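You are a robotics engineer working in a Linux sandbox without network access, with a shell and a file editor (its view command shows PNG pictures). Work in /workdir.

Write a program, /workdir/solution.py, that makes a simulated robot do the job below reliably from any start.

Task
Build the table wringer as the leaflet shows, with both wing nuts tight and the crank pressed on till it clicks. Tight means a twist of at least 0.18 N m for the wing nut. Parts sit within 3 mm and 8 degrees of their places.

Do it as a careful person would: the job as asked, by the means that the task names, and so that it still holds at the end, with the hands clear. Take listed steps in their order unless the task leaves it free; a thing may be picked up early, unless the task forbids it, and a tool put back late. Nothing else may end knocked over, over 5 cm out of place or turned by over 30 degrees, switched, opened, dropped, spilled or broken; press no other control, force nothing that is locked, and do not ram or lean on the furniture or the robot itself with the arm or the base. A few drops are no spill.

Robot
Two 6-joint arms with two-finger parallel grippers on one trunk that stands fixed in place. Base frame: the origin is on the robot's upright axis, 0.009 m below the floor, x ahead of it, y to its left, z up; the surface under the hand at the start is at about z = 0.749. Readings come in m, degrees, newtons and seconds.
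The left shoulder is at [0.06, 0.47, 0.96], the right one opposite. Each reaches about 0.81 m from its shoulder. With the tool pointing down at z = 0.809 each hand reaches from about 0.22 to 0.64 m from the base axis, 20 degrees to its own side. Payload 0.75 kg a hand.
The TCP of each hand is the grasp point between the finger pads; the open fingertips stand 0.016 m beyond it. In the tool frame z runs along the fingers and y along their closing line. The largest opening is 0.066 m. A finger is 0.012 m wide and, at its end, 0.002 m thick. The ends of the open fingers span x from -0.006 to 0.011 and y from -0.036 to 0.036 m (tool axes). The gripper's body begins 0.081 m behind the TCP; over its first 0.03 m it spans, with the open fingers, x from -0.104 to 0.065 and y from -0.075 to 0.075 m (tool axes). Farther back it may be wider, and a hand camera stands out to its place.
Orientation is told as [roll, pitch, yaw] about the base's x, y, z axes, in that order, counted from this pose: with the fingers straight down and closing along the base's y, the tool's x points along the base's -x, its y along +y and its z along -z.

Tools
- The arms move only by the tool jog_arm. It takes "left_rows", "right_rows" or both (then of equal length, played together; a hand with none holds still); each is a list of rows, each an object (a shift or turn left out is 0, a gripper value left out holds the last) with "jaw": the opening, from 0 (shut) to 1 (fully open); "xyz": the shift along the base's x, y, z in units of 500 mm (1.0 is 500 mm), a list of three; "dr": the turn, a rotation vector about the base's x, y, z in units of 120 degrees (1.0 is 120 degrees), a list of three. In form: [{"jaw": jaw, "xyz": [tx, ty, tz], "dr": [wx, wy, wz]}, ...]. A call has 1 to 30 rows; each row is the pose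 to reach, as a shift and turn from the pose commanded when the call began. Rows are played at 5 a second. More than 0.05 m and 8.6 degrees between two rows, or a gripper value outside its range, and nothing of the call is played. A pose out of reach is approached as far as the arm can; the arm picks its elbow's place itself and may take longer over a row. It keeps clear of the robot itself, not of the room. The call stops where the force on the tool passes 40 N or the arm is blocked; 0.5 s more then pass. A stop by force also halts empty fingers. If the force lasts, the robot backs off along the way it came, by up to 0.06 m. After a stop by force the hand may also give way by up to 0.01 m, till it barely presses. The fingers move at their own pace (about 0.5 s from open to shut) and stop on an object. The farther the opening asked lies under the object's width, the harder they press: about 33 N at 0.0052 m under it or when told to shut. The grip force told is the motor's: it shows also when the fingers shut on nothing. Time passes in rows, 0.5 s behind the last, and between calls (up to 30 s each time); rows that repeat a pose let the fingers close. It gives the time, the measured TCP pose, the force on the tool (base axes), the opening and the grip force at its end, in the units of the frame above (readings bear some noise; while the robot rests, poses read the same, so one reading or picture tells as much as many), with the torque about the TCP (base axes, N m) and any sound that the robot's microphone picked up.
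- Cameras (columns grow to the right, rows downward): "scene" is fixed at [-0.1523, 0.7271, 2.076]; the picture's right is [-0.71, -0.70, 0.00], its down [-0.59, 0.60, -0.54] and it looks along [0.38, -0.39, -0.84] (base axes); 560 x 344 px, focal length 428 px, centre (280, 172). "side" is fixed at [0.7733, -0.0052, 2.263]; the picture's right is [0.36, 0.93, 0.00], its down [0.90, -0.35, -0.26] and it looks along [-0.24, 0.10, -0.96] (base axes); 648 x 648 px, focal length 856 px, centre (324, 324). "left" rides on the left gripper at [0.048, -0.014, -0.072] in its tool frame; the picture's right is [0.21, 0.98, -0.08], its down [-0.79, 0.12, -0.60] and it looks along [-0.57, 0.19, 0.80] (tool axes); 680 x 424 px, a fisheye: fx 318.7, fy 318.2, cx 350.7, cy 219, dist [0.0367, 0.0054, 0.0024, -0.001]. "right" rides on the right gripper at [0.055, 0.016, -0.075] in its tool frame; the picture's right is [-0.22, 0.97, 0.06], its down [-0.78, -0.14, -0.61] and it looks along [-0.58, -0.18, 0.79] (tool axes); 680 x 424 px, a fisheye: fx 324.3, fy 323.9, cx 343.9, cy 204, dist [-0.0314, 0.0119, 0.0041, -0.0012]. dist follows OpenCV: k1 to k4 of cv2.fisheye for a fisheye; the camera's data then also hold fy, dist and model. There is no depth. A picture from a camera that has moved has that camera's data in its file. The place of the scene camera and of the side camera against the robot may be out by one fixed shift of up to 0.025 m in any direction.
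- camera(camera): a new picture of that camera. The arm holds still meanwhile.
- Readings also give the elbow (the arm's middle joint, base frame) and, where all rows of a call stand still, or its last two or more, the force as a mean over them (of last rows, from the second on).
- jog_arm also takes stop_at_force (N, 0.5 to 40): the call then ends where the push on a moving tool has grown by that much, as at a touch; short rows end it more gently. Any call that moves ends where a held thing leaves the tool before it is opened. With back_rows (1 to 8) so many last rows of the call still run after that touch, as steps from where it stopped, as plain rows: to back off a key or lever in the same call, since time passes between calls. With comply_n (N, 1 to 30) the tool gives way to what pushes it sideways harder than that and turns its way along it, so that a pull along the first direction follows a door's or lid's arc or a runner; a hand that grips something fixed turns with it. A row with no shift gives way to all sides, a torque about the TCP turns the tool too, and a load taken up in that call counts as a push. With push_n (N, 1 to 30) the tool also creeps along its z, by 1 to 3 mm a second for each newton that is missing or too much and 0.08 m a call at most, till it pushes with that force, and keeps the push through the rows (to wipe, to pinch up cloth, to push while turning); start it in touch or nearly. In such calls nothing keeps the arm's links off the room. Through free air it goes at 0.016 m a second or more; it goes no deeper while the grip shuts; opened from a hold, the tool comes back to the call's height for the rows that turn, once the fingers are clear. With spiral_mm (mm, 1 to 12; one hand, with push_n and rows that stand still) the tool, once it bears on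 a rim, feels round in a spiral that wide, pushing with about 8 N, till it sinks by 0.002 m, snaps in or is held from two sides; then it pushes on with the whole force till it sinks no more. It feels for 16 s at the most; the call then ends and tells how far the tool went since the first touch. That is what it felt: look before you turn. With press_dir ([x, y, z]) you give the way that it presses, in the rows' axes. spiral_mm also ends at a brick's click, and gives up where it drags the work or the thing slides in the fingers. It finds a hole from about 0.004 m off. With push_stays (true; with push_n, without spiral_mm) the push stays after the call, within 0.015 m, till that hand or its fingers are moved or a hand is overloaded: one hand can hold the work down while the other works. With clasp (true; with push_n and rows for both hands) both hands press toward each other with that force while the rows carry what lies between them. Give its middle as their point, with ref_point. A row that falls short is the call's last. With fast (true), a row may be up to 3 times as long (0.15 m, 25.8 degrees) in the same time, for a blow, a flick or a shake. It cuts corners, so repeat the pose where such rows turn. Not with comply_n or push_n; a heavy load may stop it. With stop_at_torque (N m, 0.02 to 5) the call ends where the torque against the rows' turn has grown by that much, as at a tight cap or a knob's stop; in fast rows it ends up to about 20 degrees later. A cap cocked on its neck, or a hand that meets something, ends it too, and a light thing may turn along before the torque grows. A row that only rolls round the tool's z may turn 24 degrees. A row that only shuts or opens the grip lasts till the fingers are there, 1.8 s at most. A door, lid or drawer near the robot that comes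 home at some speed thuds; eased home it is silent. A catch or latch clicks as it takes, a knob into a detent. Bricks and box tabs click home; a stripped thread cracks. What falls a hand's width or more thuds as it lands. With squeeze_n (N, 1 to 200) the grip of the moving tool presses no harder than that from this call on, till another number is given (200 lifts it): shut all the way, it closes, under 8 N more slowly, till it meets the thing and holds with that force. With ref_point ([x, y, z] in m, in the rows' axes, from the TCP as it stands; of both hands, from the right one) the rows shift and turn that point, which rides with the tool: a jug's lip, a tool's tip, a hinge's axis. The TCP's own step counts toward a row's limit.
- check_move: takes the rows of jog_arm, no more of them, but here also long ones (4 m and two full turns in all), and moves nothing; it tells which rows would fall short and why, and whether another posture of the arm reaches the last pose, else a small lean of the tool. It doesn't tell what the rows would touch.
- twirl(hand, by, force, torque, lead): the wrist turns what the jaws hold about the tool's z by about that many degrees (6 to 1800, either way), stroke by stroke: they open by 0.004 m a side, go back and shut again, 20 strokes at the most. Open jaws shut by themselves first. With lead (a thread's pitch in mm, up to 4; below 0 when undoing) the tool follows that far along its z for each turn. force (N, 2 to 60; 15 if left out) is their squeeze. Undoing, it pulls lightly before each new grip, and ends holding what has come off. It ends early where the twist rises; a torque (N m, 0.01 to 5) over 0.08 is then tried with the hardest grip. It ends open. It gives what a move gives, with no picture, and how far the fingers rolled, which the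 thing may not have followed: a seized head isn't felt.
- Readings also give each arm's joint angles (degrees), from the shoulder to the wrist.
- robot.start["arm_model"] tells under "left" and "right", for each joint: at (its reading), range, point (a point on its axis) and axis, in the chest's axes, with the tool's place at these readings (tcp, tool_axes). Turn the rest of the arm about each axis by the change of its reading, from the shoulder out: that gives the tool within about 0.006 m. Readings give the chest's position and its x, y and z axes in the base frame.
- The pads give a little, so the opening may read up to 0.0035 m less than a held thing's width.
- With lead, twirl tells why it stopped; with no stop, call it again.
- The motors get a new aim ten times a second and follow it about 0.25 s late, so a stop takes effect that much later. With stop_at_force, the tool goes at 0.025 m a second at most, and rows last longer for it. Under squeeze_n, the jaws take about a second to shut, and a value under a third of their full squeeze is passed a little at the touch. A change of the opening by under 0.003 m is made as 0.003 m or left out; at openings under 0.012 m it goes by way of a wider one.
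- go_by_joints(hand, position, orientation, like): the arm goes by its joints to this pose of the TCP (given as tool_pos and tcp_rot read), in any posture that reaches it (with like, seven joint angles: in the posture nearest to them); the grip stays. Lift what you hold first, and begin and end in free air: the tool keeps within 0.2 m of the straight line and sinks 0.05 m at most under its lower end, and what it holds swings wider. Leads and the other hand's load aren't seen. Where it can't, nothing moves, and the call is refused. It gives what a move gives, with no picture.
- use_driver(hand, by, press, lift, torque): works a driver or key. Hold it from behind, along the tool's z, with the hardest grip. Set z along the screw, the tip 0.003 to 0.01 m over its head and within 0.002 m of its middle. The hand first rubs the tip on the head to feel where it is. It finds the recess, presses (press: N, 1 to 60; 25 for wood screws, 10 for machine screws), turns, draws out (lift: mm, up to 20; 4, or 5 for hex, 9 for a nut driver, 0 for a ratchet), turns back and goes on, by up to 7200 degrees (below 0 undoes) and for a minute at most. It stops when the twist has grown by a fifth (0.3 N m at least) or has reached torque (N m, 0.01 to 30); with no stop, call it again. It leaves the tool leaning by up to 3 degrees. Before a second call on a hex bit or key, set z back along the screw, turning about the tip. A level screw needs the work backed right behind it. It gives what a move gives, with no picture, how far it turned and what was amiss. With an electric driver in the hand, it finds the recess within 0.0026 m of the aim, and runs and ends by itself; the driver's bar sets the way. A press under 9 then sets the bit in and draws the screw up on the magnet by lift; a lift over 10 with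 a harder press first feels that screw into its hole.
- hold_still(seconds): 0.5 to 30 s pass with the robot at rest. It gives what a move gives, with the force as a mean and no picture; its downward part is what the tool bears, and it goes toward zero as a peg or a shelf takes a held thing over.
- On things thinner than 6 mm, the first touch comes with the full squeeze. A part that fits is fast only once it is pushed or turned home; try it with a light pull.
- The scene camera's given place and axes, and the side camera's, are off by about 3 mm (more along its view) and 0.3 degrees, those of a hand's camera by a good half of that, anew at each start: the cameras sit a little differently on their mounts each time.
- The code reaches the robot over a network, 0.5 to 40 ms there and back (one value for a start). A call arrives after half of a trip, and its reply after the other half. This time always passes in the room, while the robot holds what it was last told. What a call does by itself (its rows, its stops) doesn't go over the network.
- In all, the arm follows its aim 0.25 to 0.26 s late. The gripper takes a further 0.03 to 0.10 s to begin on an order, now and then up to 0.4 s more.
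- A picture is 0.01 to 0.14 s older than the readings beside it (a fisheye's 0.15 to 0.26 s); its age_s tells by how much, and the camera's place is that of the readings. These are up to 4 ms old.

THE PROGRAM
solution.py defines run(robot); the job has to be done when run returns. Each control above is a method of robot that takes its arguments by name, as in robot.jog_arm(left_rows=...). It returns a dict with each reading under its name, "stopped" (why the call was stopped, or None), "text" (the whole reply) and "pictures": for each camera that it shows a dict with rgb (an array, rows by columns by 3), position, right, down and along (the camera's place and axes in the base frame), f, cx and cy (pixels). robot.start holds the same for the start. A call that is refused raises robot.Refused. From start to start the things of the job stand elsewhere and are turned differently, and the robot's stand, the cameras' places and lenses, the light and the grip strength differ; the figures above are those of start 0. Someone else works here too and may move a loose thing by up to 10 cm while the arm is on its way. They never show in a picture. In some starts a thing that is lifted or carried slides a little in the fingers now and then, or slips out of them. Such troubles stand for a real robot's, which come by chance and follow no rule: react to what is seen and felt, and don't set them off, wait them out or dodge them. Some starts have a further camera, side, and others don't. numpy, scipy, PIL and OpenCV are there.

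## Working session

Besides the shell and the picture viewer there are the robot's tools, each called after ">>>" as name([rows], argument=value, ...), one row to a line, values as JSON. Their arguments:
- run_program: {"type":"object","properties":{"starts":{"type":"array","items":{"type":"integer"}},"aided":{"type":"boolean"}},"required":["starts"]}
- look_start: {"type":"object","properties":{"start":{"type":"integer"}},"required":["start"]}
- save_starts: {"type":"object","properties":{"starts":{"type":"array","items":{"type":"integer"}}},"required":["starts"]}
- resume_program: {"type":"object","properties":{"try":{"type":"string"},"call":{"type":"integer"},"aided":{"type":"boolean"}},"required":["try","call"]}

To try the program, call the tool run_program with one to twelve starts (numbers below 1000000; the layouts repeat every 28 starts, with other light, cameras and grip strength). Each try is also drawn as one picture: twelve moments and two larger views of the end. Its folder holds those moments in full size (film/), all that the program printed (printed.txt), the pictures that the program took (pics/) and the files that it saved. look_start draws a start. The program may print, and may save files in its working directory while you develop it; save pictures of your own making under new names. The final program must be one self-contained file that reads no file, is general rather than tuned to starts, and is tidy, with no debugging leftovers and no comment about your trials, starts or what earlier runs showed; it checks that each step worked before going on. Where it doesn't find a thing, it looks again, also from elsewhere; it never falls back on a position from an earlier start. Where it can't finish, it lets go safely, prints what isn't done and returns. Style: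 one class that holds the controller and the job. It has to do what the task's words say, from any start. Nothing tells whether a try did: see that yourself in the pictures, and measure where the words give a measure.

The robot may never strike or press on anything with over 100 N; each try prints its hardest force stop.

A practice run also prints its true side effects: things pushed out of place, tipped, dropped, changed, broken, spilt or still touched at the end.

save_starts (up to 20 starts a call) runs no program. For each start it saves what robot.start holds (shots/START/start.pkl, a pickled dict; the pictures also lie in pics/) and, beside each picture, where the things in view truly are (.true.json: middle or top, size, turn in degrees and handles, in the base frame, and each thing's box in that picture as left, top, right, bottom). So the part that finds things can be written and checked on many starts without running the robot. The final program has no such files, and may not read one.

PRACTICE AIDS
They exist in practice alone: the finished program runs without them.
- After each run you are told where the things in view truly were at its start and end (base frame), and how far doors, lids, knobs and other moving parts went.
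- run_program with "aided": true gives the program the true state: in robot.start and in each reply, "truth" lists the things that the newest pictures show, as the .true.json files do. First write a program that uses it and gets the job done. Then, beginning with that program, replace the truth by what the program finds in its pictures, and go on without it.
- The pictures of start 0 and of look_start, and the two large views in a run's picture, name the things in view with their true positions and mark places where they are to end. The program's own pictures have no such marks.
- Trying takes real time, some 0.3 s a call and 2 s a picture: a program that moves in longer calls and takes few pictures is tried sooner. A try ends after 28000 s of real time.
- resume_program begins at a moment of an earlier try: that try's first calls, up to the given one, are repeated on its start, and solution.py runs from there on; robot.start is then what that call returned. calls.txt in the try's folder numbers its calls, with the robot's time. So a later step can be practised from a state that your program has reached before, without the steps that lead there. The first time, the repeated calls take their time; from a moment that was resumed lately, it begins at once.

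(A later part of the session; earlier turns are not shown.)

```bash
cd /workdir && dev/tl 019_start48 374 383 404 406; grep -n "checkpoint" runs/019_start33/out.txt; cat src/e_see.py dev/lib.py
```

```text
1:  42   67 == checkpoint map cpu 26
37: 104  160 == checkpoint pan1 cpu 39
76: 148  224 == checkpoint bea1 cpu 44
99: 172  259 == checkpoint end cpu 53

# ---------------------------------------------------------------- seeing

# A paint lies inside soft bounds on log red/green, log blue/green and log brightness, each
# counted from the table's; a bound is three factors and a constant.
TINTS = {
    "table": [(26, -23, 5.5, 4.7), (0, 16, 0.3, 6.2), (-17, -7, 1.2, 6.2)],
    "green": [(-14, 4.5, -4, -1.7), (-25, -14.5, -1, -5.3)],
    "steel": [(-35, 16, -8.5, -4.4), (23, 11.5, -0.3, 5.9), (-11.5, 1, 3.4, 7.9)],
    "wood": [(-16, -7.5, -1.3, 4.2), (17, -15, -1.8, -2.9)],
    "brass": [(7.5, -20, 1.4, -5.3), (-14, -6.5, -2.6, 3.8)],
    "red": [(5, 4.5, 2, 5.6), (23, 13, -1.3, -6.4)],
    "cream": [(-61, 0, -7, -2.2), (2, -7, -7.4, 8), (22, -19, 8.8, 6.1)],
    "grey": [(-27, 5, -1.1, -3.1), (21, 18.5, 0.4, 6), (-24, 8, -18, -3.9)],
    "white": [(-33, 27, -4.3, -4.2), (41, -3, 4.7, 9.6), (-2, 0, 3.3, 7.7)],
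    "black": [(0, 0, -5, -6)],
}
FIELD_OF_VIEW = 62.0


def blur(image, width):
    return cv2.GaussianBlur(image, (0, 0), width)


def colours(rgb, softness=1.0):
    level = np.log(blur(rgb.astype(np.float32), softness) + 8)
    return level @ np.float32([[1, 0, 0], [-1, -1, 1], [0, 1, 0]])


def table_tint(pictures):
    """The commonest warm colour in a camera's pictures, which is the table's."""
    u, v, level = np.vstack([colours(rgb, 2)[:250:3, ::3].reshape(-1, 3) for rgb in pictures]).T
    warm = (level > 4.2) & (level < 5.5) & (u - v > 0.2)
    counts, us, vs = np.histogram2d(u[warm], v[warm], 100, [(-0.3, 0.7), (-0.9, 0.1)])
    i, j = np.unravel_index(cv2.GaussianBlur(counts, (0, 0), 3).argmax(), counts.shape)
    like = warm & (np.hypot(u - us[i], v - vs[j]) < 0.1)
    return np.median([u[like], v[like], level[like]], axis=1)


def paint_odds(rgb, tint):
    """For each pixel and paint, from 0 to 255, how much it looks like that paint."""
    colour = colours(rgb) - np.float32(tint)
    like = (norm(colour[::4, ::4, :2]) < 0.08) & (np.abs(colour[::4, ::4, 2]) < 0.8)
    if like.mean() > 0.03:
        colour[..., 2] -= np.median(colour[::4, ::4, 2][like])
    odds = np.zeros((*rgb.shape[:2], len(PAINTS)), np.uint8)
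    for name, bounds in TINTS.items():
        inside = [0.5 + 0.5 * np.tanh((colour @ b[:3] + b[3]) / 2) for b in np.float32(bounds)]
        odds[..., PAINTS.index(name)] = 255 * np.prod(inside, 0)
    return odds


def clear_field(lens, size, mount, opening):
    """One where a hand's camera looks past the fingers, else zero."""
    beams = rays(lens, np.dstack(np.meshgrid(np.arange(1, size[1], 3), np.arange(1, size[0], 3))))
    fingers = shape(finger_solids(opening / MM, True), 1.0, 100)
    free = np.isinf(cast_all([(fingers, inv(mount))], beams.reshape(-1, 3))[0])
    free = free.reshape(beams.shape[:2]) & (beams[..., 2] > np.cos(np.radians(FIELD_OF_VIEW)))
    clear = cv2.resize(free.astype(np.float32), size[::-1])
    return cv2.erode(clear, np.ones((7, 7)), borderValue=0)


def odds_at(view, pixels, paints):
    height, width = view.clear.shape
    x, y = np.clip(pixels[..., 0] + 0.5, 0, width - 1), np.clip(pixels[..., 1] + 0.5, 0, height - 1)
    return view.odds[y.astype(int), x.astype(int), paints] / np.float32(255)


def support(view, edge, pixels, span):
    """How well, 0 to 1, the picture shows an outline's points at the given pixels."""
    if span not in view.blurred:
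        image = blur(view.rgb.astype(np.float32), 0.6 * span)
        view.blurred[span] = np.log(image + 20)
    across, along = span * edge.normals, span * edge.normals @ [[0, 1], [-1, 0]]
    step, drift = (norm(sample(view.blurred[span], pixels + d) - sample(view.blurred[span], pixels - d))
                   for d in (across, along))
    score = np.maximum(step - drift, 0) / (step + 0.12)
    for side, paint, other in ((-1, *edge.paints), (1, *edge.paints[::-1])):
        odds = odds_at(view, pixels + side * (span + 1.5) * edge.normals,
                       np.where(paint > 0, paint, other))
        doubt = DOUBT[np.where(paint > 0, paint, other)]
        score = score * np.where(paint > 0, doubt + (1 - doubt) * odds,
                                 1 - (0.85 - 0.7 * doubt) * odds)
    return score * sample(view.clear, pixels)


DOUBT = np.array([{"wood": 0.6, "brass": 0.4, "steel": 0.3, "cream": 0.3, "white": 0.3,
                   "black": 0.3}.get(name, 0.1) for name in PAINTS])


def nearest_edges(view, edge, reach):
    """For each outline point, the likeliest edge within reach pixels across it, and its weight."""
    offsets = np.arange(-reach - 1, reach + 1.01, 0.5)
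    pixels = edge.pixels + offsets[:, None, None] * edge.normals
    light = sample(view.light, pixels)
    slope = norm(light[2:] - light[:-2])
    before, here, after = slope[:-2], slope[1:-1], slope[2:]
    weight = support(view, edge, pixels[2:-2], 1.2) * ((here >= before) & (here > after))
    offsets = offsets[2:-2, None] + 0.25 * (after - before) / np.maximum(
        2 * here - before - after, 1e-9)
    best = (weight * np.exp(-np.square(offsets / reach))).argmax(0), np.arange(len(edge.pixels))
    return edge.pixels + np.clip(offsets[best], -99, 99)[:, None] * edge.normals, weight[best]


def displaced(prior, steps, points):
    """Points of the outer frame after small motions about the prior's pivot, in its axes."""
    local = apply(inv(prior.pivot), points)
    turns = Rotation.from_rotvec(steps[:, 3:]).as_matrix()
    return apply(prior.pivot, local @ turns.transpose(0, 2, 1) + steps[:, None, :3])


def expect(form, pose, slack, axes=np.eye(4), about=None):
    """A prior for a fit; slack holds millimetres along and degrees about the given axes."""
    pivot = axes.copy()
    pivot[:3, 3] = apply(pose, form.centre) if about is None else about
    return Record(form=form, pose=pose, pivot=pivot,
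                  spread=np.array(slack, float) * np.repeat([MM, np.pi / 180], 3))


def stepped(prior, step):
    return prior.pivot @ nudge(step) @ inv(prior.pivot) @ prior.pose


def edges_in(view, form, pose, others, spacing=3.0):
    back = inv(view.pose)
    return outline(view, form, back @ pose, [(f, back @ p) for f, p in others], spacing)


def pixels_after(view, prior, edge, steps):
    points = displaced(prior, steps, apply(prior.pose, edge.points))
    return project(view.lens, apply(inv(view.pose), points))


def hunt(view, prior, others=(), count=1200):
    """Tries many poses round the prior, ever closer to the best; gives the step to that one."""
    best, dice = np.zeros(6), np.random.default_rng(0)
    for narrow, span in ((1.2, 4.0), (0.45, 2.5), (0.15, 1.2)):
        edge = edges_in(view, prior.form, stepped(prior, best), others)
        if len(edge.pixels) < 8:
            break
        some = dice.permutation(len(edge.pixels))[:120]
        edge = Record(points=edge.points[some], normals=edge.normals[some],
                      paints=edge.paints[:, some])
        steps = best + np.vstack([np.zeros(6), dice.normal(size=(count, 6))]) * prior.spread * narrow
        score = support(view, edge, pixels_after(view, prior, edge, steps), span).mean(1)
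        best = steps[(score - 0.002 * np.square(steps / prior.spread).sum(1)).argmax()]
        count = count // 2
    return best


def fit(views, prior, others=(), step=np.zeros(6), reaches=(6, 3, 2)):
    """Draws a shape's outline onto the pictures' edges; tells the pose and how well it shows."""
    probes = np.vstack([np.zeros(6), 1e-5 * np.eye(6)])
    firmness = np.diag(prior.spread ** -2.0)
    for reach in reaches:
        found = []
        for view in views:
            edge = edges_in(view, prior.form, stepped(prior, step), others)
            if len(edge.pixels) > 3:
                found.append((view, edge, *nearest_edges(view, edge, reach)))
        if not found:
            return Record(pose=prior.pose, score=0.0, weakest=0.0, count=0, firmness=firmness)
        weight, width = np.concatenate([item[3] for item in found]), max(reach / 4, 0.5)
        for _ in range(4):
            errors = np.hstack([((pixels_after(view, prior, edge, step + probes) - target)
                                 * edge.normals).sum(2) for view, edge, target, _ in found])
            slopes, errors = (errors[1:] - errors[0]) / 1e-5, errors[0]
            pull = slopes * weight / (width ** 2 + errors ** 2) / 4
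            step = step - np.linalg.solve(pull @ slopes.T + firmness,
                                          pull @ errors + firmness @ step)
    met, telling = weight * np.exp(-0.5 * errors ** 2), np.square(unit(slopes[:3].T).T[:2])
    return Record(pose=stepped(prior, step), score=met.sum() / (len(met) + 5), count=len(met),
                  weakest=((telling @ met + 0.5) / (telling.sum(1) + 2)).min(),
                  firmness=pull @ slopes.T + firmness)


def track(view, prior, others=(), count=1200):
    return fit([view], prior, others, hunt(view, prior, others, count))


def probe_of(form, lie):
    """Points inside a shape that lies on the table, their paints, and a ring of points round it."""
    dice = np.random.default_rng(0)
    points = dice.uniform(form.low, form.high, (3000, 3))
    depth = np.maximum.reduceat(points @ form.planes[:, :3].T + form.planes[:, 3], form.starts, 1)
    inside = np.flatnonzero(depth.min(1) < 0)[:60 if form.radius > 0.05 else 16]
    corners = apply(lie, form.corners)
    hull = corners[ConvexHull(corners[:, :2]).vertices, :2]
    hull = np.vstack([hull, hull[:1]])
    way = np.concatenate([[0], np.cumsum(norm(np.diff(hull, axis=0)))])
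    marks = np.linspace(0, way[-1], len(inside) * 2 // 3, endpoint=False)
    ring = np.column_stack([np.interp(marks, way, hull[:, i]) for i in range(2)])
    ring += 0.014 * unit(np.roll(ring, -1, 0) - np.roll(ring, 1, 0)) @ [[0, -1], [1, 0]]
    height = min(apply(lie, form.centre)[2], 0.025)
    return Record(inside=apply(lie, points[inside]), paints=form.paints[depth[inside].argmin(1)],
                  ring=np.insert(ring, 2, height, 1))


def likeness(views, points, paints):
    """Mean odds, over the views that show them, that points bear the given paints."""
    total = weights = 0.0
    for view in views:
        seen = apply(inv(view.pose), points)
        pixels = project(view.lens, seen)
        weight = sample(view.clear, pixels) * np.minimum(0.4 / norm(seen), 1.3) ** 3
        total, weights = total + weight * odds_at(view, pixels, paints), weights + weight
    return (total + 0.015) / (weights + 0.05)


def sweep(views, form, lie, spots, yaws, most):
    """The poses, among spots on the table and yaws, where a shape's paints show best."""
    probe = probe_of(form, lie)
    middle = norm(probe.inside[:, :2]).argmin()
    paint = np.bincount(probe.paints).argmax()
    hint = likeness(views, spots + [0, 0, probe.inside[middle, 2]], probe.paints[middle])
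    spots = spots[np.argsort(-hint)[:min(900, max(1, (hint > 0.35).sum()))]]
    scores = np.array([
        likeness(views, spots[:, None] + apply(rz(yaw), probe.inside), probe.paints).mean(1)
        - 0.7 * likeness(views, spots[:, None] + apply(rz(yaw), probe.ring), paint).mean(1)
        for yaw in yaws])
    found = []
    while len(found) < most and scores.max() > -1:
        i, j = np.unravel_index(scores.argmax(), scores.shape)
        found.append(Record(pose=shift(*spots[j]) @ rz(yaws[i]) @ lie, score=scores[i, j]))
        scores[:, norm(spots - spots[j]) < 0.025] = -1
    return found


def best_views(views, form, pose, others, count):
    """The views that show most of a shape, and from nearest."""
    points = apply(pose, form.points[::max(1, len(form.points) // 40)])

    def worth(view):
        seen = apply(inv(view.pose), points)
        front = cast_all([(f, inv(view.pose) @ p) for f, p in others], unit(seen))[0] > norm(seen)
        shown = sample(view.clear, project(view.lens, seen)) * front
        return shown.mean() ** 2 / norm(seen).mean() ** 2

    ranked = sorted(((worth(view), i) for i, view in enumerate(views)), reverse=True)[:count]
    return [views[i] for value, i in ranked if value > 0.3 * ranked[0][0]]

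import sys,time,glob
from util import *
SRC=''.join(open(f).read() for f in sorted(glob.glob('/workdir/src/*.py'))); open('/tmp/all.py','w').write(SRC); exec(compile(SRC,'/tmp/all.py','exec'))
np.set_printoptions(suppress=True,precision=2,linewidth=200)
def tr(L,name):
    out=[]
    for r in L:
        for t in r['truth']:
            if name in t['name'] and not any(norm(np.subtract(t['centre'],u['centre']))<.004 for u in out): out.append(t)
    return out
def tpose(o): return shift(*o['centre'][:2],o['foot_top_z'][0])@rz(o['yaw'])
def draw(v,items,z=2,crop=None,gam=.7,others=()):
    im=zoom((255*(v.rgb[...,::-1]/255.)**gam).astype(np.uint8),z); c=(340*z,212*z)
    for n,(form,T) in enumerate(items):
        o=edges_in(v,form,T,list(others)+[it for m,it in enumerate(items) if m!=n],1.5)
        for p in o.pixels: cv2.circle(im,tuple(np.round((p+.5)*z-.5).astype(int).tolist()),1 if z>=2 else 0,[(255,0,255),(255,255,0),(0,0,255)][n%3],-1)
        if n==0: c=project(v.lens,apply(inv(v.pose)@T,form.centre))*z
    return cv2.getRectSubPix(im,crop,(float(c[0]),float(c[1]))) if crop else im
def label(im,t): cv2.putText(im,t,(3,14),0,.45,(0,0,0),3); cv2.putText(im,t,(3,14),0,.45,(255,255,255),1); return im
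def loadrun(pat,ck='end'):
    d=sorted(glob.glob('/workdir/runs/'+pat))[-1]; J=WringerJob.__new__(WringerJob); J.__dict__.update(pickle.load(open(sorted(glob.glob(d+'/ck_%s*'%ck))[-1],'rb')))
    V,seen=pickle.load(open(d+'/views.pkl','rb')); J.dir=d
    for h in HANDS:
        import os,re
        F=sorted(glob.glob(d+'/pics/*%s*.png'%h),key=lambda f:[int(a) for a in re.findall(r'\d+',os.path.basename(f))]); W=[v for v in V if v.hand==h]
        for v,f in zip(W,F[len(F)-len(W):]): v.file=f
    return J,V,seen
def dev(J,v):
    if v.rgb is None: v.rgb=np.ascontiguousarray(cv2.imread(v.file)[...,::-1])
    return J.develop(v)
def topview(J,S,st=.003):
    x,y=np.mgrid[.95:.12:-st,1.0:-.75:-st]; im=np.ascontiguousarray((np.exp(mosaic(S,np.dstack([x,y,0*x+J.table]))[0])-8).astype(np.uint8)[...,::-1]); px=lambda p:(round((1.0-p[1])/st),round((.95-p[0])/st))
    cv2.polylines(im,[np.array([px(apply(J.plot,[a*.35,b*.7,0])) for a,b in((1,1),(1,-1),(-1,-1),(-1,1))])],True,(0,0,255),1)
    for t in J.things:
        if t.pose is not None:
            cv2.polylines(im,[cv2.convexHull(np.array([px(p) for p in corners_of(t)]))],True,(255,0,255),1)
            if getattr(t.kind,'small',0): cv2.putText(im,t.kind.name[:2],px(middle(t)+[0,-.025,0]),0,.4,(255,0,0),1)
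    return im
PAL=np.float32([(0,0,0),(90,90,90),(0,200,0),(255,0,255),(20,70,130),(0,220,255),(0,0,255),(200,255,200),(255,120,0),(255,255,255),(60,0,0)])
def oddsim(v): return np.clip(v.odds/255.@PAL,0,255).astype(np.uint8)
```

View /tmp/t.jpg

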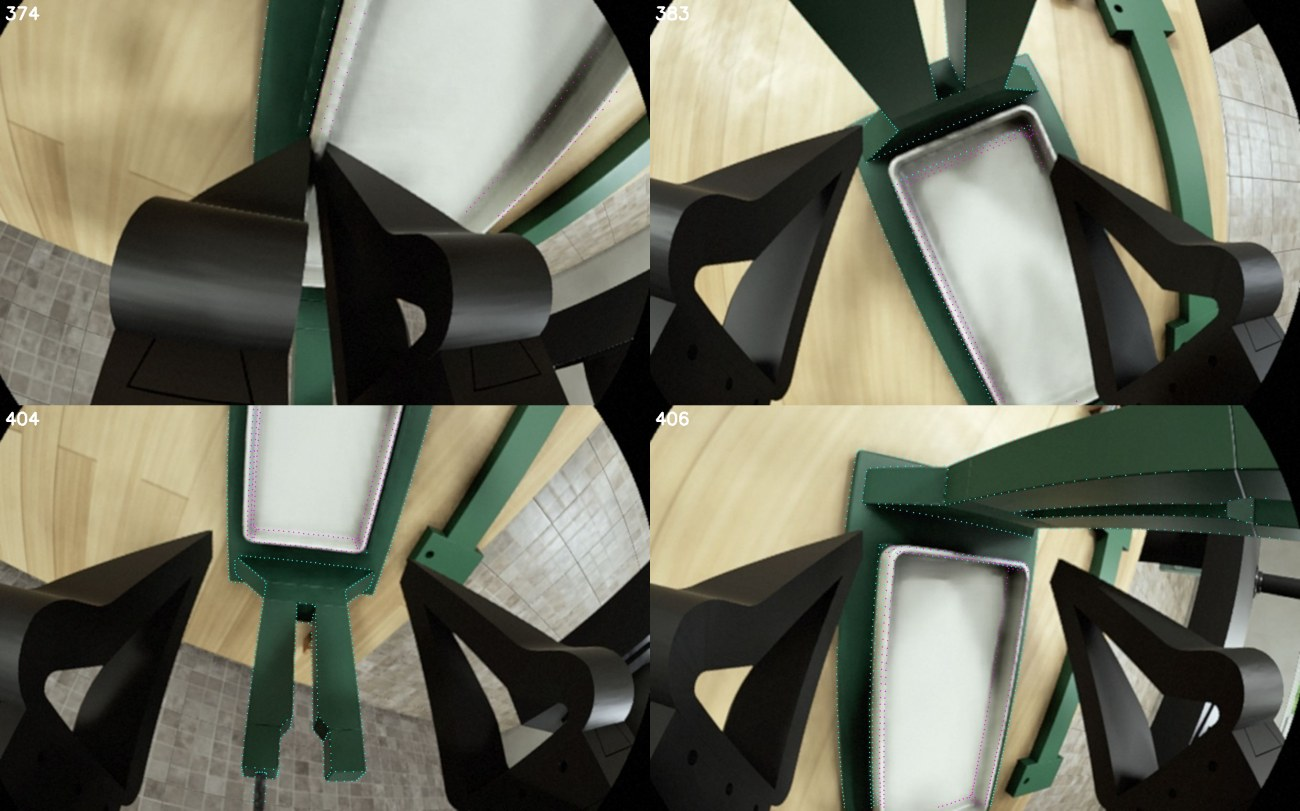

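```bash
cd /workdir && wc -l src/*.py && cat src/k_fasten.py src/l_job.py
```

```text
   144 src/a_geom.py
   144 src/b_shape.py
   213 src/c_parts.py
   122 src/d_arm.py
   241 src/e_see.py
   194 src/f_find.py
   293 src/f_plan.py
    84 src/f_tow.py
   143 src/g_move.py
   274 src/h_look.py
    63 src/i_plan.py
   233 src/j_handle.py
    93 src/k_fasten.py
    44 src/l_job.py
  2285 total

    # ------------------------------------------------------------ nuts and crank

    def turn(self, arm, nut, grip, *angles, free=False):
        """Rolls the tool clockwise about a nut's axis; gives the twist that it then exerts."""
        self.line(arm, *nut @ rz(-np.array(angles, float)) @ grip, pace=0.07, free=free)
        return -read_tool(self.reply, arm.name)[:3, 2] @ self.reply[arm.name + "_moment"]

    def start_nut(self, arm, seat):
        """Turns a nut, held by the tips of its wings, onto its stud until it bears a pull."""
        lined_up, entry, _ = np.array(STAGES["wing nut"]) * self.scale * MM
        seats = seat @ rz(np.arange(0, 360, 5))
        seat = seats[np.abs(solve(arm, self.frame.pose @ seats @ inv(arm.hold))[:, 5] + 155).argmin()]
        for aside in SIDESTEPS:
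            aim = shift(*aside) @ seat
            self.travel(arm, self.frame.pose @ shift(z=lined_up + 0.012) @ aim @ inv(arm.hold))
            base = self.line_up(arm, shift(z=lined_up) @ aim)
            pressed, grip = base @ shift(z=entry - 0.009) @ aim, inv(arm.hold)
            if leeway(solve(arm, shift(z=0.012) @ pressed @ rz(-np.arange(0, 311, 31)) @ grip)).min() < -3:
                raise Setback("it sits askew in the fingers")
            self.lower(arm, base, aim, entry + 0.002, entry - 0.009, pace=0.004)
            self.turn(arm, pressed, grip, 100, 200, 310)
            resting = arm.tool
            self.line(arm, shift(z=0.009) @ resting, pace=0.006, free=False)
            self.trace("pulltest", None, arm.load, gap(arm.tool, resting))
            if arm.tool[2, 3] - resting[2, 3] < 0.0045:
                self.line(arm, resting, pace=0.006, free=False)
                arm.load.pose = level(resting @ arm.hold, (resting @ arm.hold)[2, 3])
                return self.release(arm)
            self.withdraw(arm, up=0.02)
        raise Setback("its thread does not catch")

    def tighten(self, nut):
        """Runs a nut down by its boss; where that slips, the fingers' edges drive its wings."""
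        arm, form, opening = self.arms["left"], nut.kind.form, nut.kind.grips[0].opening
        grip = shift(z=0.0105) @ DOWN @ inv(TIP)
        axis = nut.pose @ rz(solve(arm, nut.pose @ grip)[5])   # angles about it are the wrist's roll
        self.travel(arm, axis @ shift(z=0.03) @ grip, opening)
        view = self.look(arm)
        floor = (self.see_frame(view) @ seat_of("wing nut", nut.end, self.scale))[2, 3]
        found = max((track(view, expect(form, nut.pose @ rz(yaw), (1.5, 1.5, 1.5, 0.3, 0.3, 8)),
                           self.bodies(nut), 300) for yaw in range(0, 180, 20)), key=lambda f: f.score)
        self.trace("nut", view, nut, found)
        roll, twist = wrap(heading(axis[:3, 0]) - heading(found.pose[:3, 0]) + 150, 180) - 60, 0
        self.turn(arm, axis @ shift(z=0.03), grip, roll, free=True)
        for _ in range(22):
            self.turn(arm, axis, grip, (arm.joints[5] + roll) / 2, roll, free=True)
            self.settle(arm, axis @ rz(-roll) @ grip, 2, 1)
            self.set_jaws(arm, 0)
            self.trace("boss w%.1f" % (arm.width * 1e3), None, nut, gap(arm.tool, shift(z=floor - axis[2, 3]) @ axis @ rz(-roll) @ grip))
            if not 0.009 < arm.width < 0.02:
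                raise Setback("the fingers missed its boss")
            twist = 0
            while twist < TIGHT and roll < (60 if twist < SNUG else 152):
                roll += 45 if twist < SNUG else 8
                twist = max(twist, self.turn(arm, axis, grip, roll))
                self.trace("twist %.2f" % twist, None, nut, gap(arm.tool, axis @ rz(-roll) @ grip))
            self.set_jaws(arm, opening)
            nut.pose = axis @ rz(90 - roll + 38 * (twist >= TIGHT))
            if twist >= TIGHT:
                break
            roll -= 180 if twist < SNUG else 195
            axis[2, 3] = max(axis[2, 3] - PITCH / 2, floor)
        self.withdraw(arm, back=0.04)
        return twist >= TIGHT

    def slip_crank_on(self, arm, seat):
        """Slides the crank's hub onto the shaft, nearing it in steps that the joints learn from."""
        crank = arm.load
        lined_up, entry, _ = np.array(STAGES["crank"]) * self.scale * MM
        seat = shift(x=(inv(self.frame.pose) @ self.named("cream roller")[0].pose)[0, 3]) @ seat
        self.travel(arm, self.frame.pose @ shift(x=lined_up) @ seat @ inv(arm.hold))
        for aside in SIDESTEPS:
            aim = shift(0, *2 * aside[::-1]) @ seat
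            for ahead in (18, 13, 9, 6, 3.5):
                if ahead in (18, 9):
                    base = self.see_frame(self.check_load(arm))
                self.line(arm, base @ shift(x=entry + ahead * MM) @ aim @ inv(arm.hold), pace=0.004)
                self.trace("near", None, crank, gap(inv(base) @ arm.tool @ arm.hold, aim))
            self.line(arm, base @ shift(x=entry - 0.009) @ aim @ inv(arm.hold), pace=0.004, free=False)
            self.trace("enter", None, crank, gap(inv(base) @ arm.tool @ arm.hold, seat))
            if gap(inv(base) @ arm.tool @ arm.hold, seat)[0] < entry - 0.005:
                self.line(arm, base @ seat @ inv(arm.hold), pace=0.004, free=False)
                return self.press_home(arm, base, seat)
            self.line(arm, base @ shift(x=lined_up) @ seat @ inv(arm.hold), pace=0.01)
        raise Setback("it does not go on")

    def push(self, arm, tool, force):
        """Holds the tool at a pose and leads the soft joints so that the fingertips exert a force."""
        joints = solve(arm, tool)
        led = joints + np.degrees(levers_of(arm.name, joints) @ force / STIFFNESS)
        count = 4 + int(np.abs(led - arm.aim).max() / 2)
        return self.follow(arm, np.linspace(arm.aim, led, count)[1:], free=False)

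    # ------------------------------------------------------------ the job

    def persist(self, step, *args, tries=12):
        """Repeats a step until it tells that it is done, getting over setbacks on the way."""
        why = "it takes too many attempts"
        for _ in range(tries):
            try:
                if step(*args):
                    return
            except (Setback, self.robot.Refused) as setback:
                why = str(setback)
                self.trace("setback", None, None, why)
                self.recover()
        raise Setback(why)

    def clear_away(self, thing):
        self.advance(thing)
        return not any(thing is other for other in self.in_the_way())

    def draw_frame_near(self):
        """Slides the frame towards where the left hand can work on it upright, clearing its way."""
        pulls = self.next_pulls()[1]
        self.swept = [self.frame.pose, *(pose for pull in pulls for pose in pull.poses)]
        for thing in self.in_the_way():
            with suppress(Setback):
                self.persist(self.clear_away, thing, tries=4)
        self.swept = []
        if pulls:
            self.pull_frame(pulls[0])
            self.trace("pulled", None, self.frame, gap(self.frame.pose, pulls[0].poses[-1]))
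        return not pulls

    def fit_part(self, thing):
        """Takes a part one step on; tells whether it is then seen to sit in its place."""
        if not self.advance(thing):
            return False
        error = self.seat_error(thing)
        for _ in range(4):
            if "roller" in thing.kind.name and abs(error[0]) > 1.3 * MM and error[2] < 3 * MM:
                self.slide_roller(thing, -error[0])
                error = self.seat_error(thing)
        thing.seated = sits(error)
        return thing.seated
```

```bash
cd /workdir && cat src/j_handle.py
```

```text
    # ------------------------------------------------------------ handling

    def set_jaws(self, arm, opening, squeeze=200):
        rows = [{"jaw": float(np.clip(opening / OPEN, 0, 1))}] * (2 if squeeze == 200 else 5)
        self.note(self.robot.jog_arm(**{arm.name + "_rows": rows}, squeeze_n=squeeze))

    def withdraw(self, arm, back=0.0, up=0.0):
        """Draws the tool back along itself and up, as far as the arm reaches."""
        goal = raised(arm, solve(arm, arm.tool @ shift(z=-back)), up or 1e-6)
        self.follow(arm, paced(arm.name, np.linspace(arm.aim, goal, 9), 0.02))

    def grasp(self, leg, thing):
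        arm, grip, planned = leg.arm, leg.twin @ leg.grip.pose, thing.pose
        wide = min(leg.grip.opening + 0.02, OPEN) if thing.kind.small else OPEN
        self.travel(arm, thing.pose @ grip @ shift(z=-0.07), wide)
        self.see_lying(self.look(arm), thing, True)
        if norm(gap(thing.pose @ grip, planned @ grip) / [0.02, 0.02, 0.02, 0.3, 0.3, 0.3]) > 1:
            raise Setback("it has moved")
        self.line(arm, thing.pose @ grip @ shift(z=-0.032), pace=0.02, opening=leg.grip.opening)
        self.see_lying(self.look(arm), thing, False)
        self.settle(arm, thing.pose @ grip @ shift(z=-0.032), 3, 1)
        if self.line(arm, thing.pose @ grip, pace=0.015, free=False):
            raise Setback("the fingers ran into something")
        self.settle(arm, thing.pose @ grip, 1.3, 2, free=False)
        self.trace("grasp", None, thing, gap(arm.tool, thing.pose @ grip))
        self.set_jaws(arm, 0, 14 if thing.kind.name == "buffer" else 200)
        arm.load, arm.grip = thing, leg.grip
        aside = (inv(arm.tool) @ thing.pose @ grip)[:3, 3] * [1, 0, 1]
        arm.hold = shift(*aside) @ inv(leg.grip.pose)

    def check_load(self, arm):
        """Makes sure that the part is still held, and gives the view that shows how."""
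        self.trace("width", None, arm.load, [arm.width - arm.grip.width, 0, 0, 0, 0, 0])
        if not -0.008 < arm.width - arm.grip.width < 0.005:
            raise Setback("it is not held as it should be")
        view = self.look(arm)
        self.see_load(arm, view)
        return view

    def release(self, arm):
        self.set_jaws(arm, max(arm.grip.opening, arm.width + 0.008))
        arm.load = None
        self.withdraw(arm, back=0.04)

    def put_down(self, arm, pose, settled, checked=True):
        self.travel(arm, shift(z=0.025) @ pose @ inv(arm.hold))
        if checked:
            self.check_load(arm)
        self.settle(arm, shift(z=0.012) @ pose @ inv(arm.hold), 2, 1)
        self.line(arm, shift(z=-0.001) @ pose @ inv(arm.hold), pace=0.008, free=False)
        self.trace("down", None, arm.load, gap(arm.tool @ arm.hold, pose))
        arm.load.pose, arm.load.grudges = settled, 0
        self.release(arm)

    def set_aside(self, arm):
        """Puts the load down at a handy place, however it is held."""
        thing = arm.load
        stops, ground = self.stops_for(thing, 4), self.ground(thing)
        poses = stops.poses[:, None] @ thing.kind.twins
        places = poses[..., :2, 3]
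        costs = (effort(arm, shift(z=0.003) @ poses @ inv(arm.hold), arm.width + 0.01, ground) + stops.costs[:, None]
                 + 5 * norm(places - arm.tool[:2, 3]) + 30 * np.maximum(norm(places - SHOULDER[arm.name][:2]) - 0.48, 0)
                 + 4 * (1 - poses[..., 2, :3] @ (arm.tool @ arm.hold)[2, :3]))
        if np.isinf(costs.min(initial=np.inf)):
            raise Setback("there is no room to put it down")
        i, j = np.unravel_index(costs.argmin(), costs.shape)
        self.put_down(arm, poses[i, j], stops.poses[stops.settles[i]], False)

    def recover(self):
        """Frees the working hand after a setback: a part that is still held is put down."""
        for _ in range(3):
            arm = self.busy
            try:
                if arm and arm.load and arm.width < 1.2 * MM:
                    arm.load.pose = arm.tool @ arm.hold
                    self.lose(arm.load)
                    arm.load = None
                if arm and arm.load:
                    self.set_aside(arm)
                elif arm:
                    self.set_jaws(arm, arm.width + 0.008)
                    self.withdraw(arm, back=0.04)
                return
            except (Setback, self.robot.Refused):
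                self.note(self.robot.hold_still(seconds=1))

    def line_up(self, arm, place):
        """Brings the load to a place given in the frame's axes; gives the frame's pose as seen."""
        kind = arm.load.kind
        weights = (0.35, 1.5, 1.5) if kind.name == "crank" else (1, 1, 0.35)
        for last in (False, False, True):
            base = self.see_frame(self.check_load(arm))
            error = misfit(kind.name, inv(base) @ arm.tool @ arm.hold, place)
            self.trace("lineup", None, arm.load, error)
            if last or norm(error * [*weights, 0.04, 0.04, kind.form.radius + 0.02]) < 2.5 * MM:
                return base
            self.settle(arm, base @ place @ inv(arm.hold), 0.7 if kind.name == "crank" else 1.5, 2)

    def lower(self, arm, base, seat, *heights, pace=0.006):
        """Lowers the load to some heights over its seat; tells by how much it fell short."""
        self.line(arm, *(base @ shift(z=z) @ seat @ inv(arm.hold) for z in heights), pace=pace, free=False)
        error = gap(inv(base) @ arm.tool @ arm.hold, shift(z=heights[-1]) @ seat)
        self.trace("lower %.0f" % (heights[-1] * 1e3), None, arm.load, error)
        return error[2]

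    def insert(self, arm, seat):
        """Lowers the load into the frame, trying a little to each side if it lands on top."""
        thing = arm.load
        lined_up, entry, let_go = np.array(STAGES[thing.kind.name]) * self.scale * MM
        self.travel(arm, self.frame.pose @ shift(z=lined_up + 0.012) @ seat @ inv(arm.hold))
        for aside in SIDESTEPS:
            aim = shift(*aside) @ seat
            base = self.line_up(arm, shift(z=lined_up) @ aim)
            if (self.lower(arm, base, aim, entry + 0.003, max(entry - 0.009, let_go)) < 0.005
                    and self.lower(arm, base, seat, let_go - 0.001, pace=0.012) < 0.006):
                if thing.kind.name == "pan":
                    self.line(arm, *base @ shift(*RUB.T) @ seat @ inv(arm.hold), pace=0.006, free=False)
                thing.pose = self.frame.pose @ seat
                return self.release(arm)
            self.line(arm, base @ shift(z=lined_up) @ seat @ inv(arm.hold), pace=0.015)
        raise Setback("it does not go in")

    def seat_error(self, thing):
        """How far a part is seen to lie from its seat, in the frame's axes."""
        kind, views, errors = thing.kind, [], []
        seat, lies = seat_of(kind.name, thing.end, self.scale), inv(self.frame.pose) @ thing.pose
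        ends = 0 if kind.small or kind.name == "crank" else 0.1
        for end in 2 * SIDES:
            spot = apply(thing.pose, [end * ends, 0, kind.form.centre[2]])
            views.append(self.inspect(spot, 0.14 if kind.small else 0.17, [thing], views, ["left"]))
            base = self.see_frame(views[-1])
            prior = expect(kind.form, base @ lies, (2.5, 1.5, 2.5, 1.5, 1.5, 1.5), base)
            found = track(views[-1], prior, self.bodies(thing), 600)
            self.trace("seated", views[-1], thing, found)
            if found.score > 0.2 and found.count > 30:
                lies = inv(base) @ nearest_twin(kind, found.pose, base @ seat)
                errors.append(misfit(kind.name, lies, seat))
                self.trace("SEAT", None, thing, errors[-1])
                if len(errors) > 1 or not ends and sits(errors[0]):
                    thing.pose = self.frame.pose @ lies
                    return np.mean(errors, 0)
        self.lose(thing)
        raise Setback("it is not seen at its seat")

    def slide_roller(self, roller, by):
        """Lifts a roller a little and moves it along its axis."""
        seats, efforts = self.seatings(roller, self.frame.pose)
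        a, g, t = np.unravel_index(efforts.argmin(), efforts.shape)
        leg = Record(arm=self.arms[HANDS[a]], grip=roller.kind.grips[g], twin=roller.kind.twins[t])
        self.grasp(leg, roller)
        arm, start = leg.arm, leg.arm.tool
        along = shift(*self.frame.pose[:3, 0] * by)
        self.line(arm, shift(z=0.008) @ start, shift(z=0.008) @ along @ start, pace=0.006)
        self.settle(arm, shift(z=0.004) @ along @ start, 1, 3)
        self.line(arm, shift(z=-0.002) @ along @ start, pace=0.006, free=False)
        roller.pose = along @ roller.pose
        self.release(arm)

    def advance(self, thing):
        """Carries a part over one leg of its way; tells whether that brought it to its seat."""
        if thing.pose is None:
            self.search_again(thing)
        leg = self.next_leg(thing)
        self.trace("leg", None, thing, leg)
        arm = leg.arm
        thing.grudges = thing.grudges + np.array([[[1.5 * (arm is other and leg.grip is grip)] for grip in thing.kind.grips]
                                                  for other in self.arms.values()])
        self.grasp(leg, thing)
        if not leg.lifts:
            self.line(arm, leg.stop @ inv(arm.hold), pace=0.012, free=False)
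            thing.pose = level(arm.tool @ arm.hold, self.table)
            return self.release(arm)
        self.withdraw(arm, up=0.045)
        if leg.grip.width is None:
            return self.set_aside(arm)
        self.check_load(arm)
        if leg.stop is not None:
            return self.put_down(arm, leg.stop, leg.settled)
        seats, efforts = self.seatings(thing, self.frame.pose)
        fit_in = {"wing nut": self.start_nut, "crank": self.slip_crank_on}.get(thing.kind.name, self.insert)
        fit_in(arm, seats[efforts[leg.choice].argmin()])
        return True

    def pull_frame(self, pull):
        """Takes the frame by a post and slides it along, leading the soft joints by the load."""
        arm, frame = self.arms["left"], self.frame
        grips = rz(90 - 90 * pull.end) @ np.array([grip.pose for grip in frame.kind.grips])
        opening, poses = frame.kind.grips[0].opening, np.array([frame.pose, *pull.poses[3::3]])
        costs = (effort(arm, poses[:, None] @ grips, opening, self.ground(frame), 0).max(0)
                 + np.minimum(effort(arm, frame.pose @ grips, OPEN, self.ground(), 0.06), 20))
        grip = grips[costs.argmin()]
        self.travel(arm, frame.pose @ grip @ shift(z=-0.1), opening + 0.01)
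        seen = self.see_frame(self.look(arm), 5, 2)
        self.line(arm, seen @ grip @ shift(z=-0.08), pace=0.02)
        if self.line(arm, seen @ grip, pace=0.025):
            raise Setback("the fingers ran into something")
        self.settle(arm, seen @ grip, 2, 1)
        self.set_jaws(arm, 0)
        grip = inv(level(seen, self.table)) @ arm.tool
        post = (grip @ TIP)[:3, 3]
        start, goal = apply(seen, post)[:2], apply(pull.poses[-1], post)[:2]
        way, frame.pose = unit(goal - start), level(seen, self.table)
        force, stops = np.append(7 * way, 11), 0
        for _ in range(12 + int(norm(goal - start) / 0.01)):
            left = (goal - apply(frame.pose, post)[:2]) @ way
            if left < 0.005 or stops > 3:
                break
            target = goal - way * max(left - 0.025, 0)
            tool = towed(frame.pose, post, target[None], self.scale, 1)[0, 0] @ grip
            levers = levers_of(arm.name, solve(arm, tool))
            stops += bool(self.push(arm, tool, force))
            frame.pose = level(arm.tool @ inv(grip), self.table)
            frame.pose[:2, 3] += (arm.tool @ TIP)[:2, 3] - apply(frame.pose, post)[:2]
            lag = np.append(target - apply(frame.pose, post)[:2], 0)
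            more = 0.7 * np.linalg.solve(levers.T / STIFFNESS @ levers, lag)[:2]
            self.trace("pull %.0f F%s read%s w%.0f" % (left * 1e3, force, self.reply["left_ft_force"], arm.width * 1e3), None, frame, gap(arm.tool, tool))
            force[:2] += more * min(1, 6 / norm(more))
            force[:2] *= min(1, 30 / norm(force[:2]))
        self.follow(arm, np.linspace(arm.aim, solve(arm, frame.pose @ grip), 5)[1:], free=False)
        self.set_jaws(arm, opening + 0.015)
        self.withdraw(arm, back=0.1)
        frame.pose = level(self.see_frame(self.look(arm), 8, 3), self.table)

    def study_frame(self):
        """Looks at the frame from all round, to calibrate the left arm where it will work."""
        views, anchor = [], self.frame.pose.copy()
        for end in 3 * SIDES:
            spot = apply(anchor, np.array([end * CHEEK, 0, 130]) * self.scale * MM)
            views.append(self.inspect(spot, 0.2, [self.frame], views[-2::-2], ["left"]))
            self.sightings += self.sight(views[-1], self.see_frame(views[-1], 5, 2), anchor)
        self.recalibrate()
        return True
```

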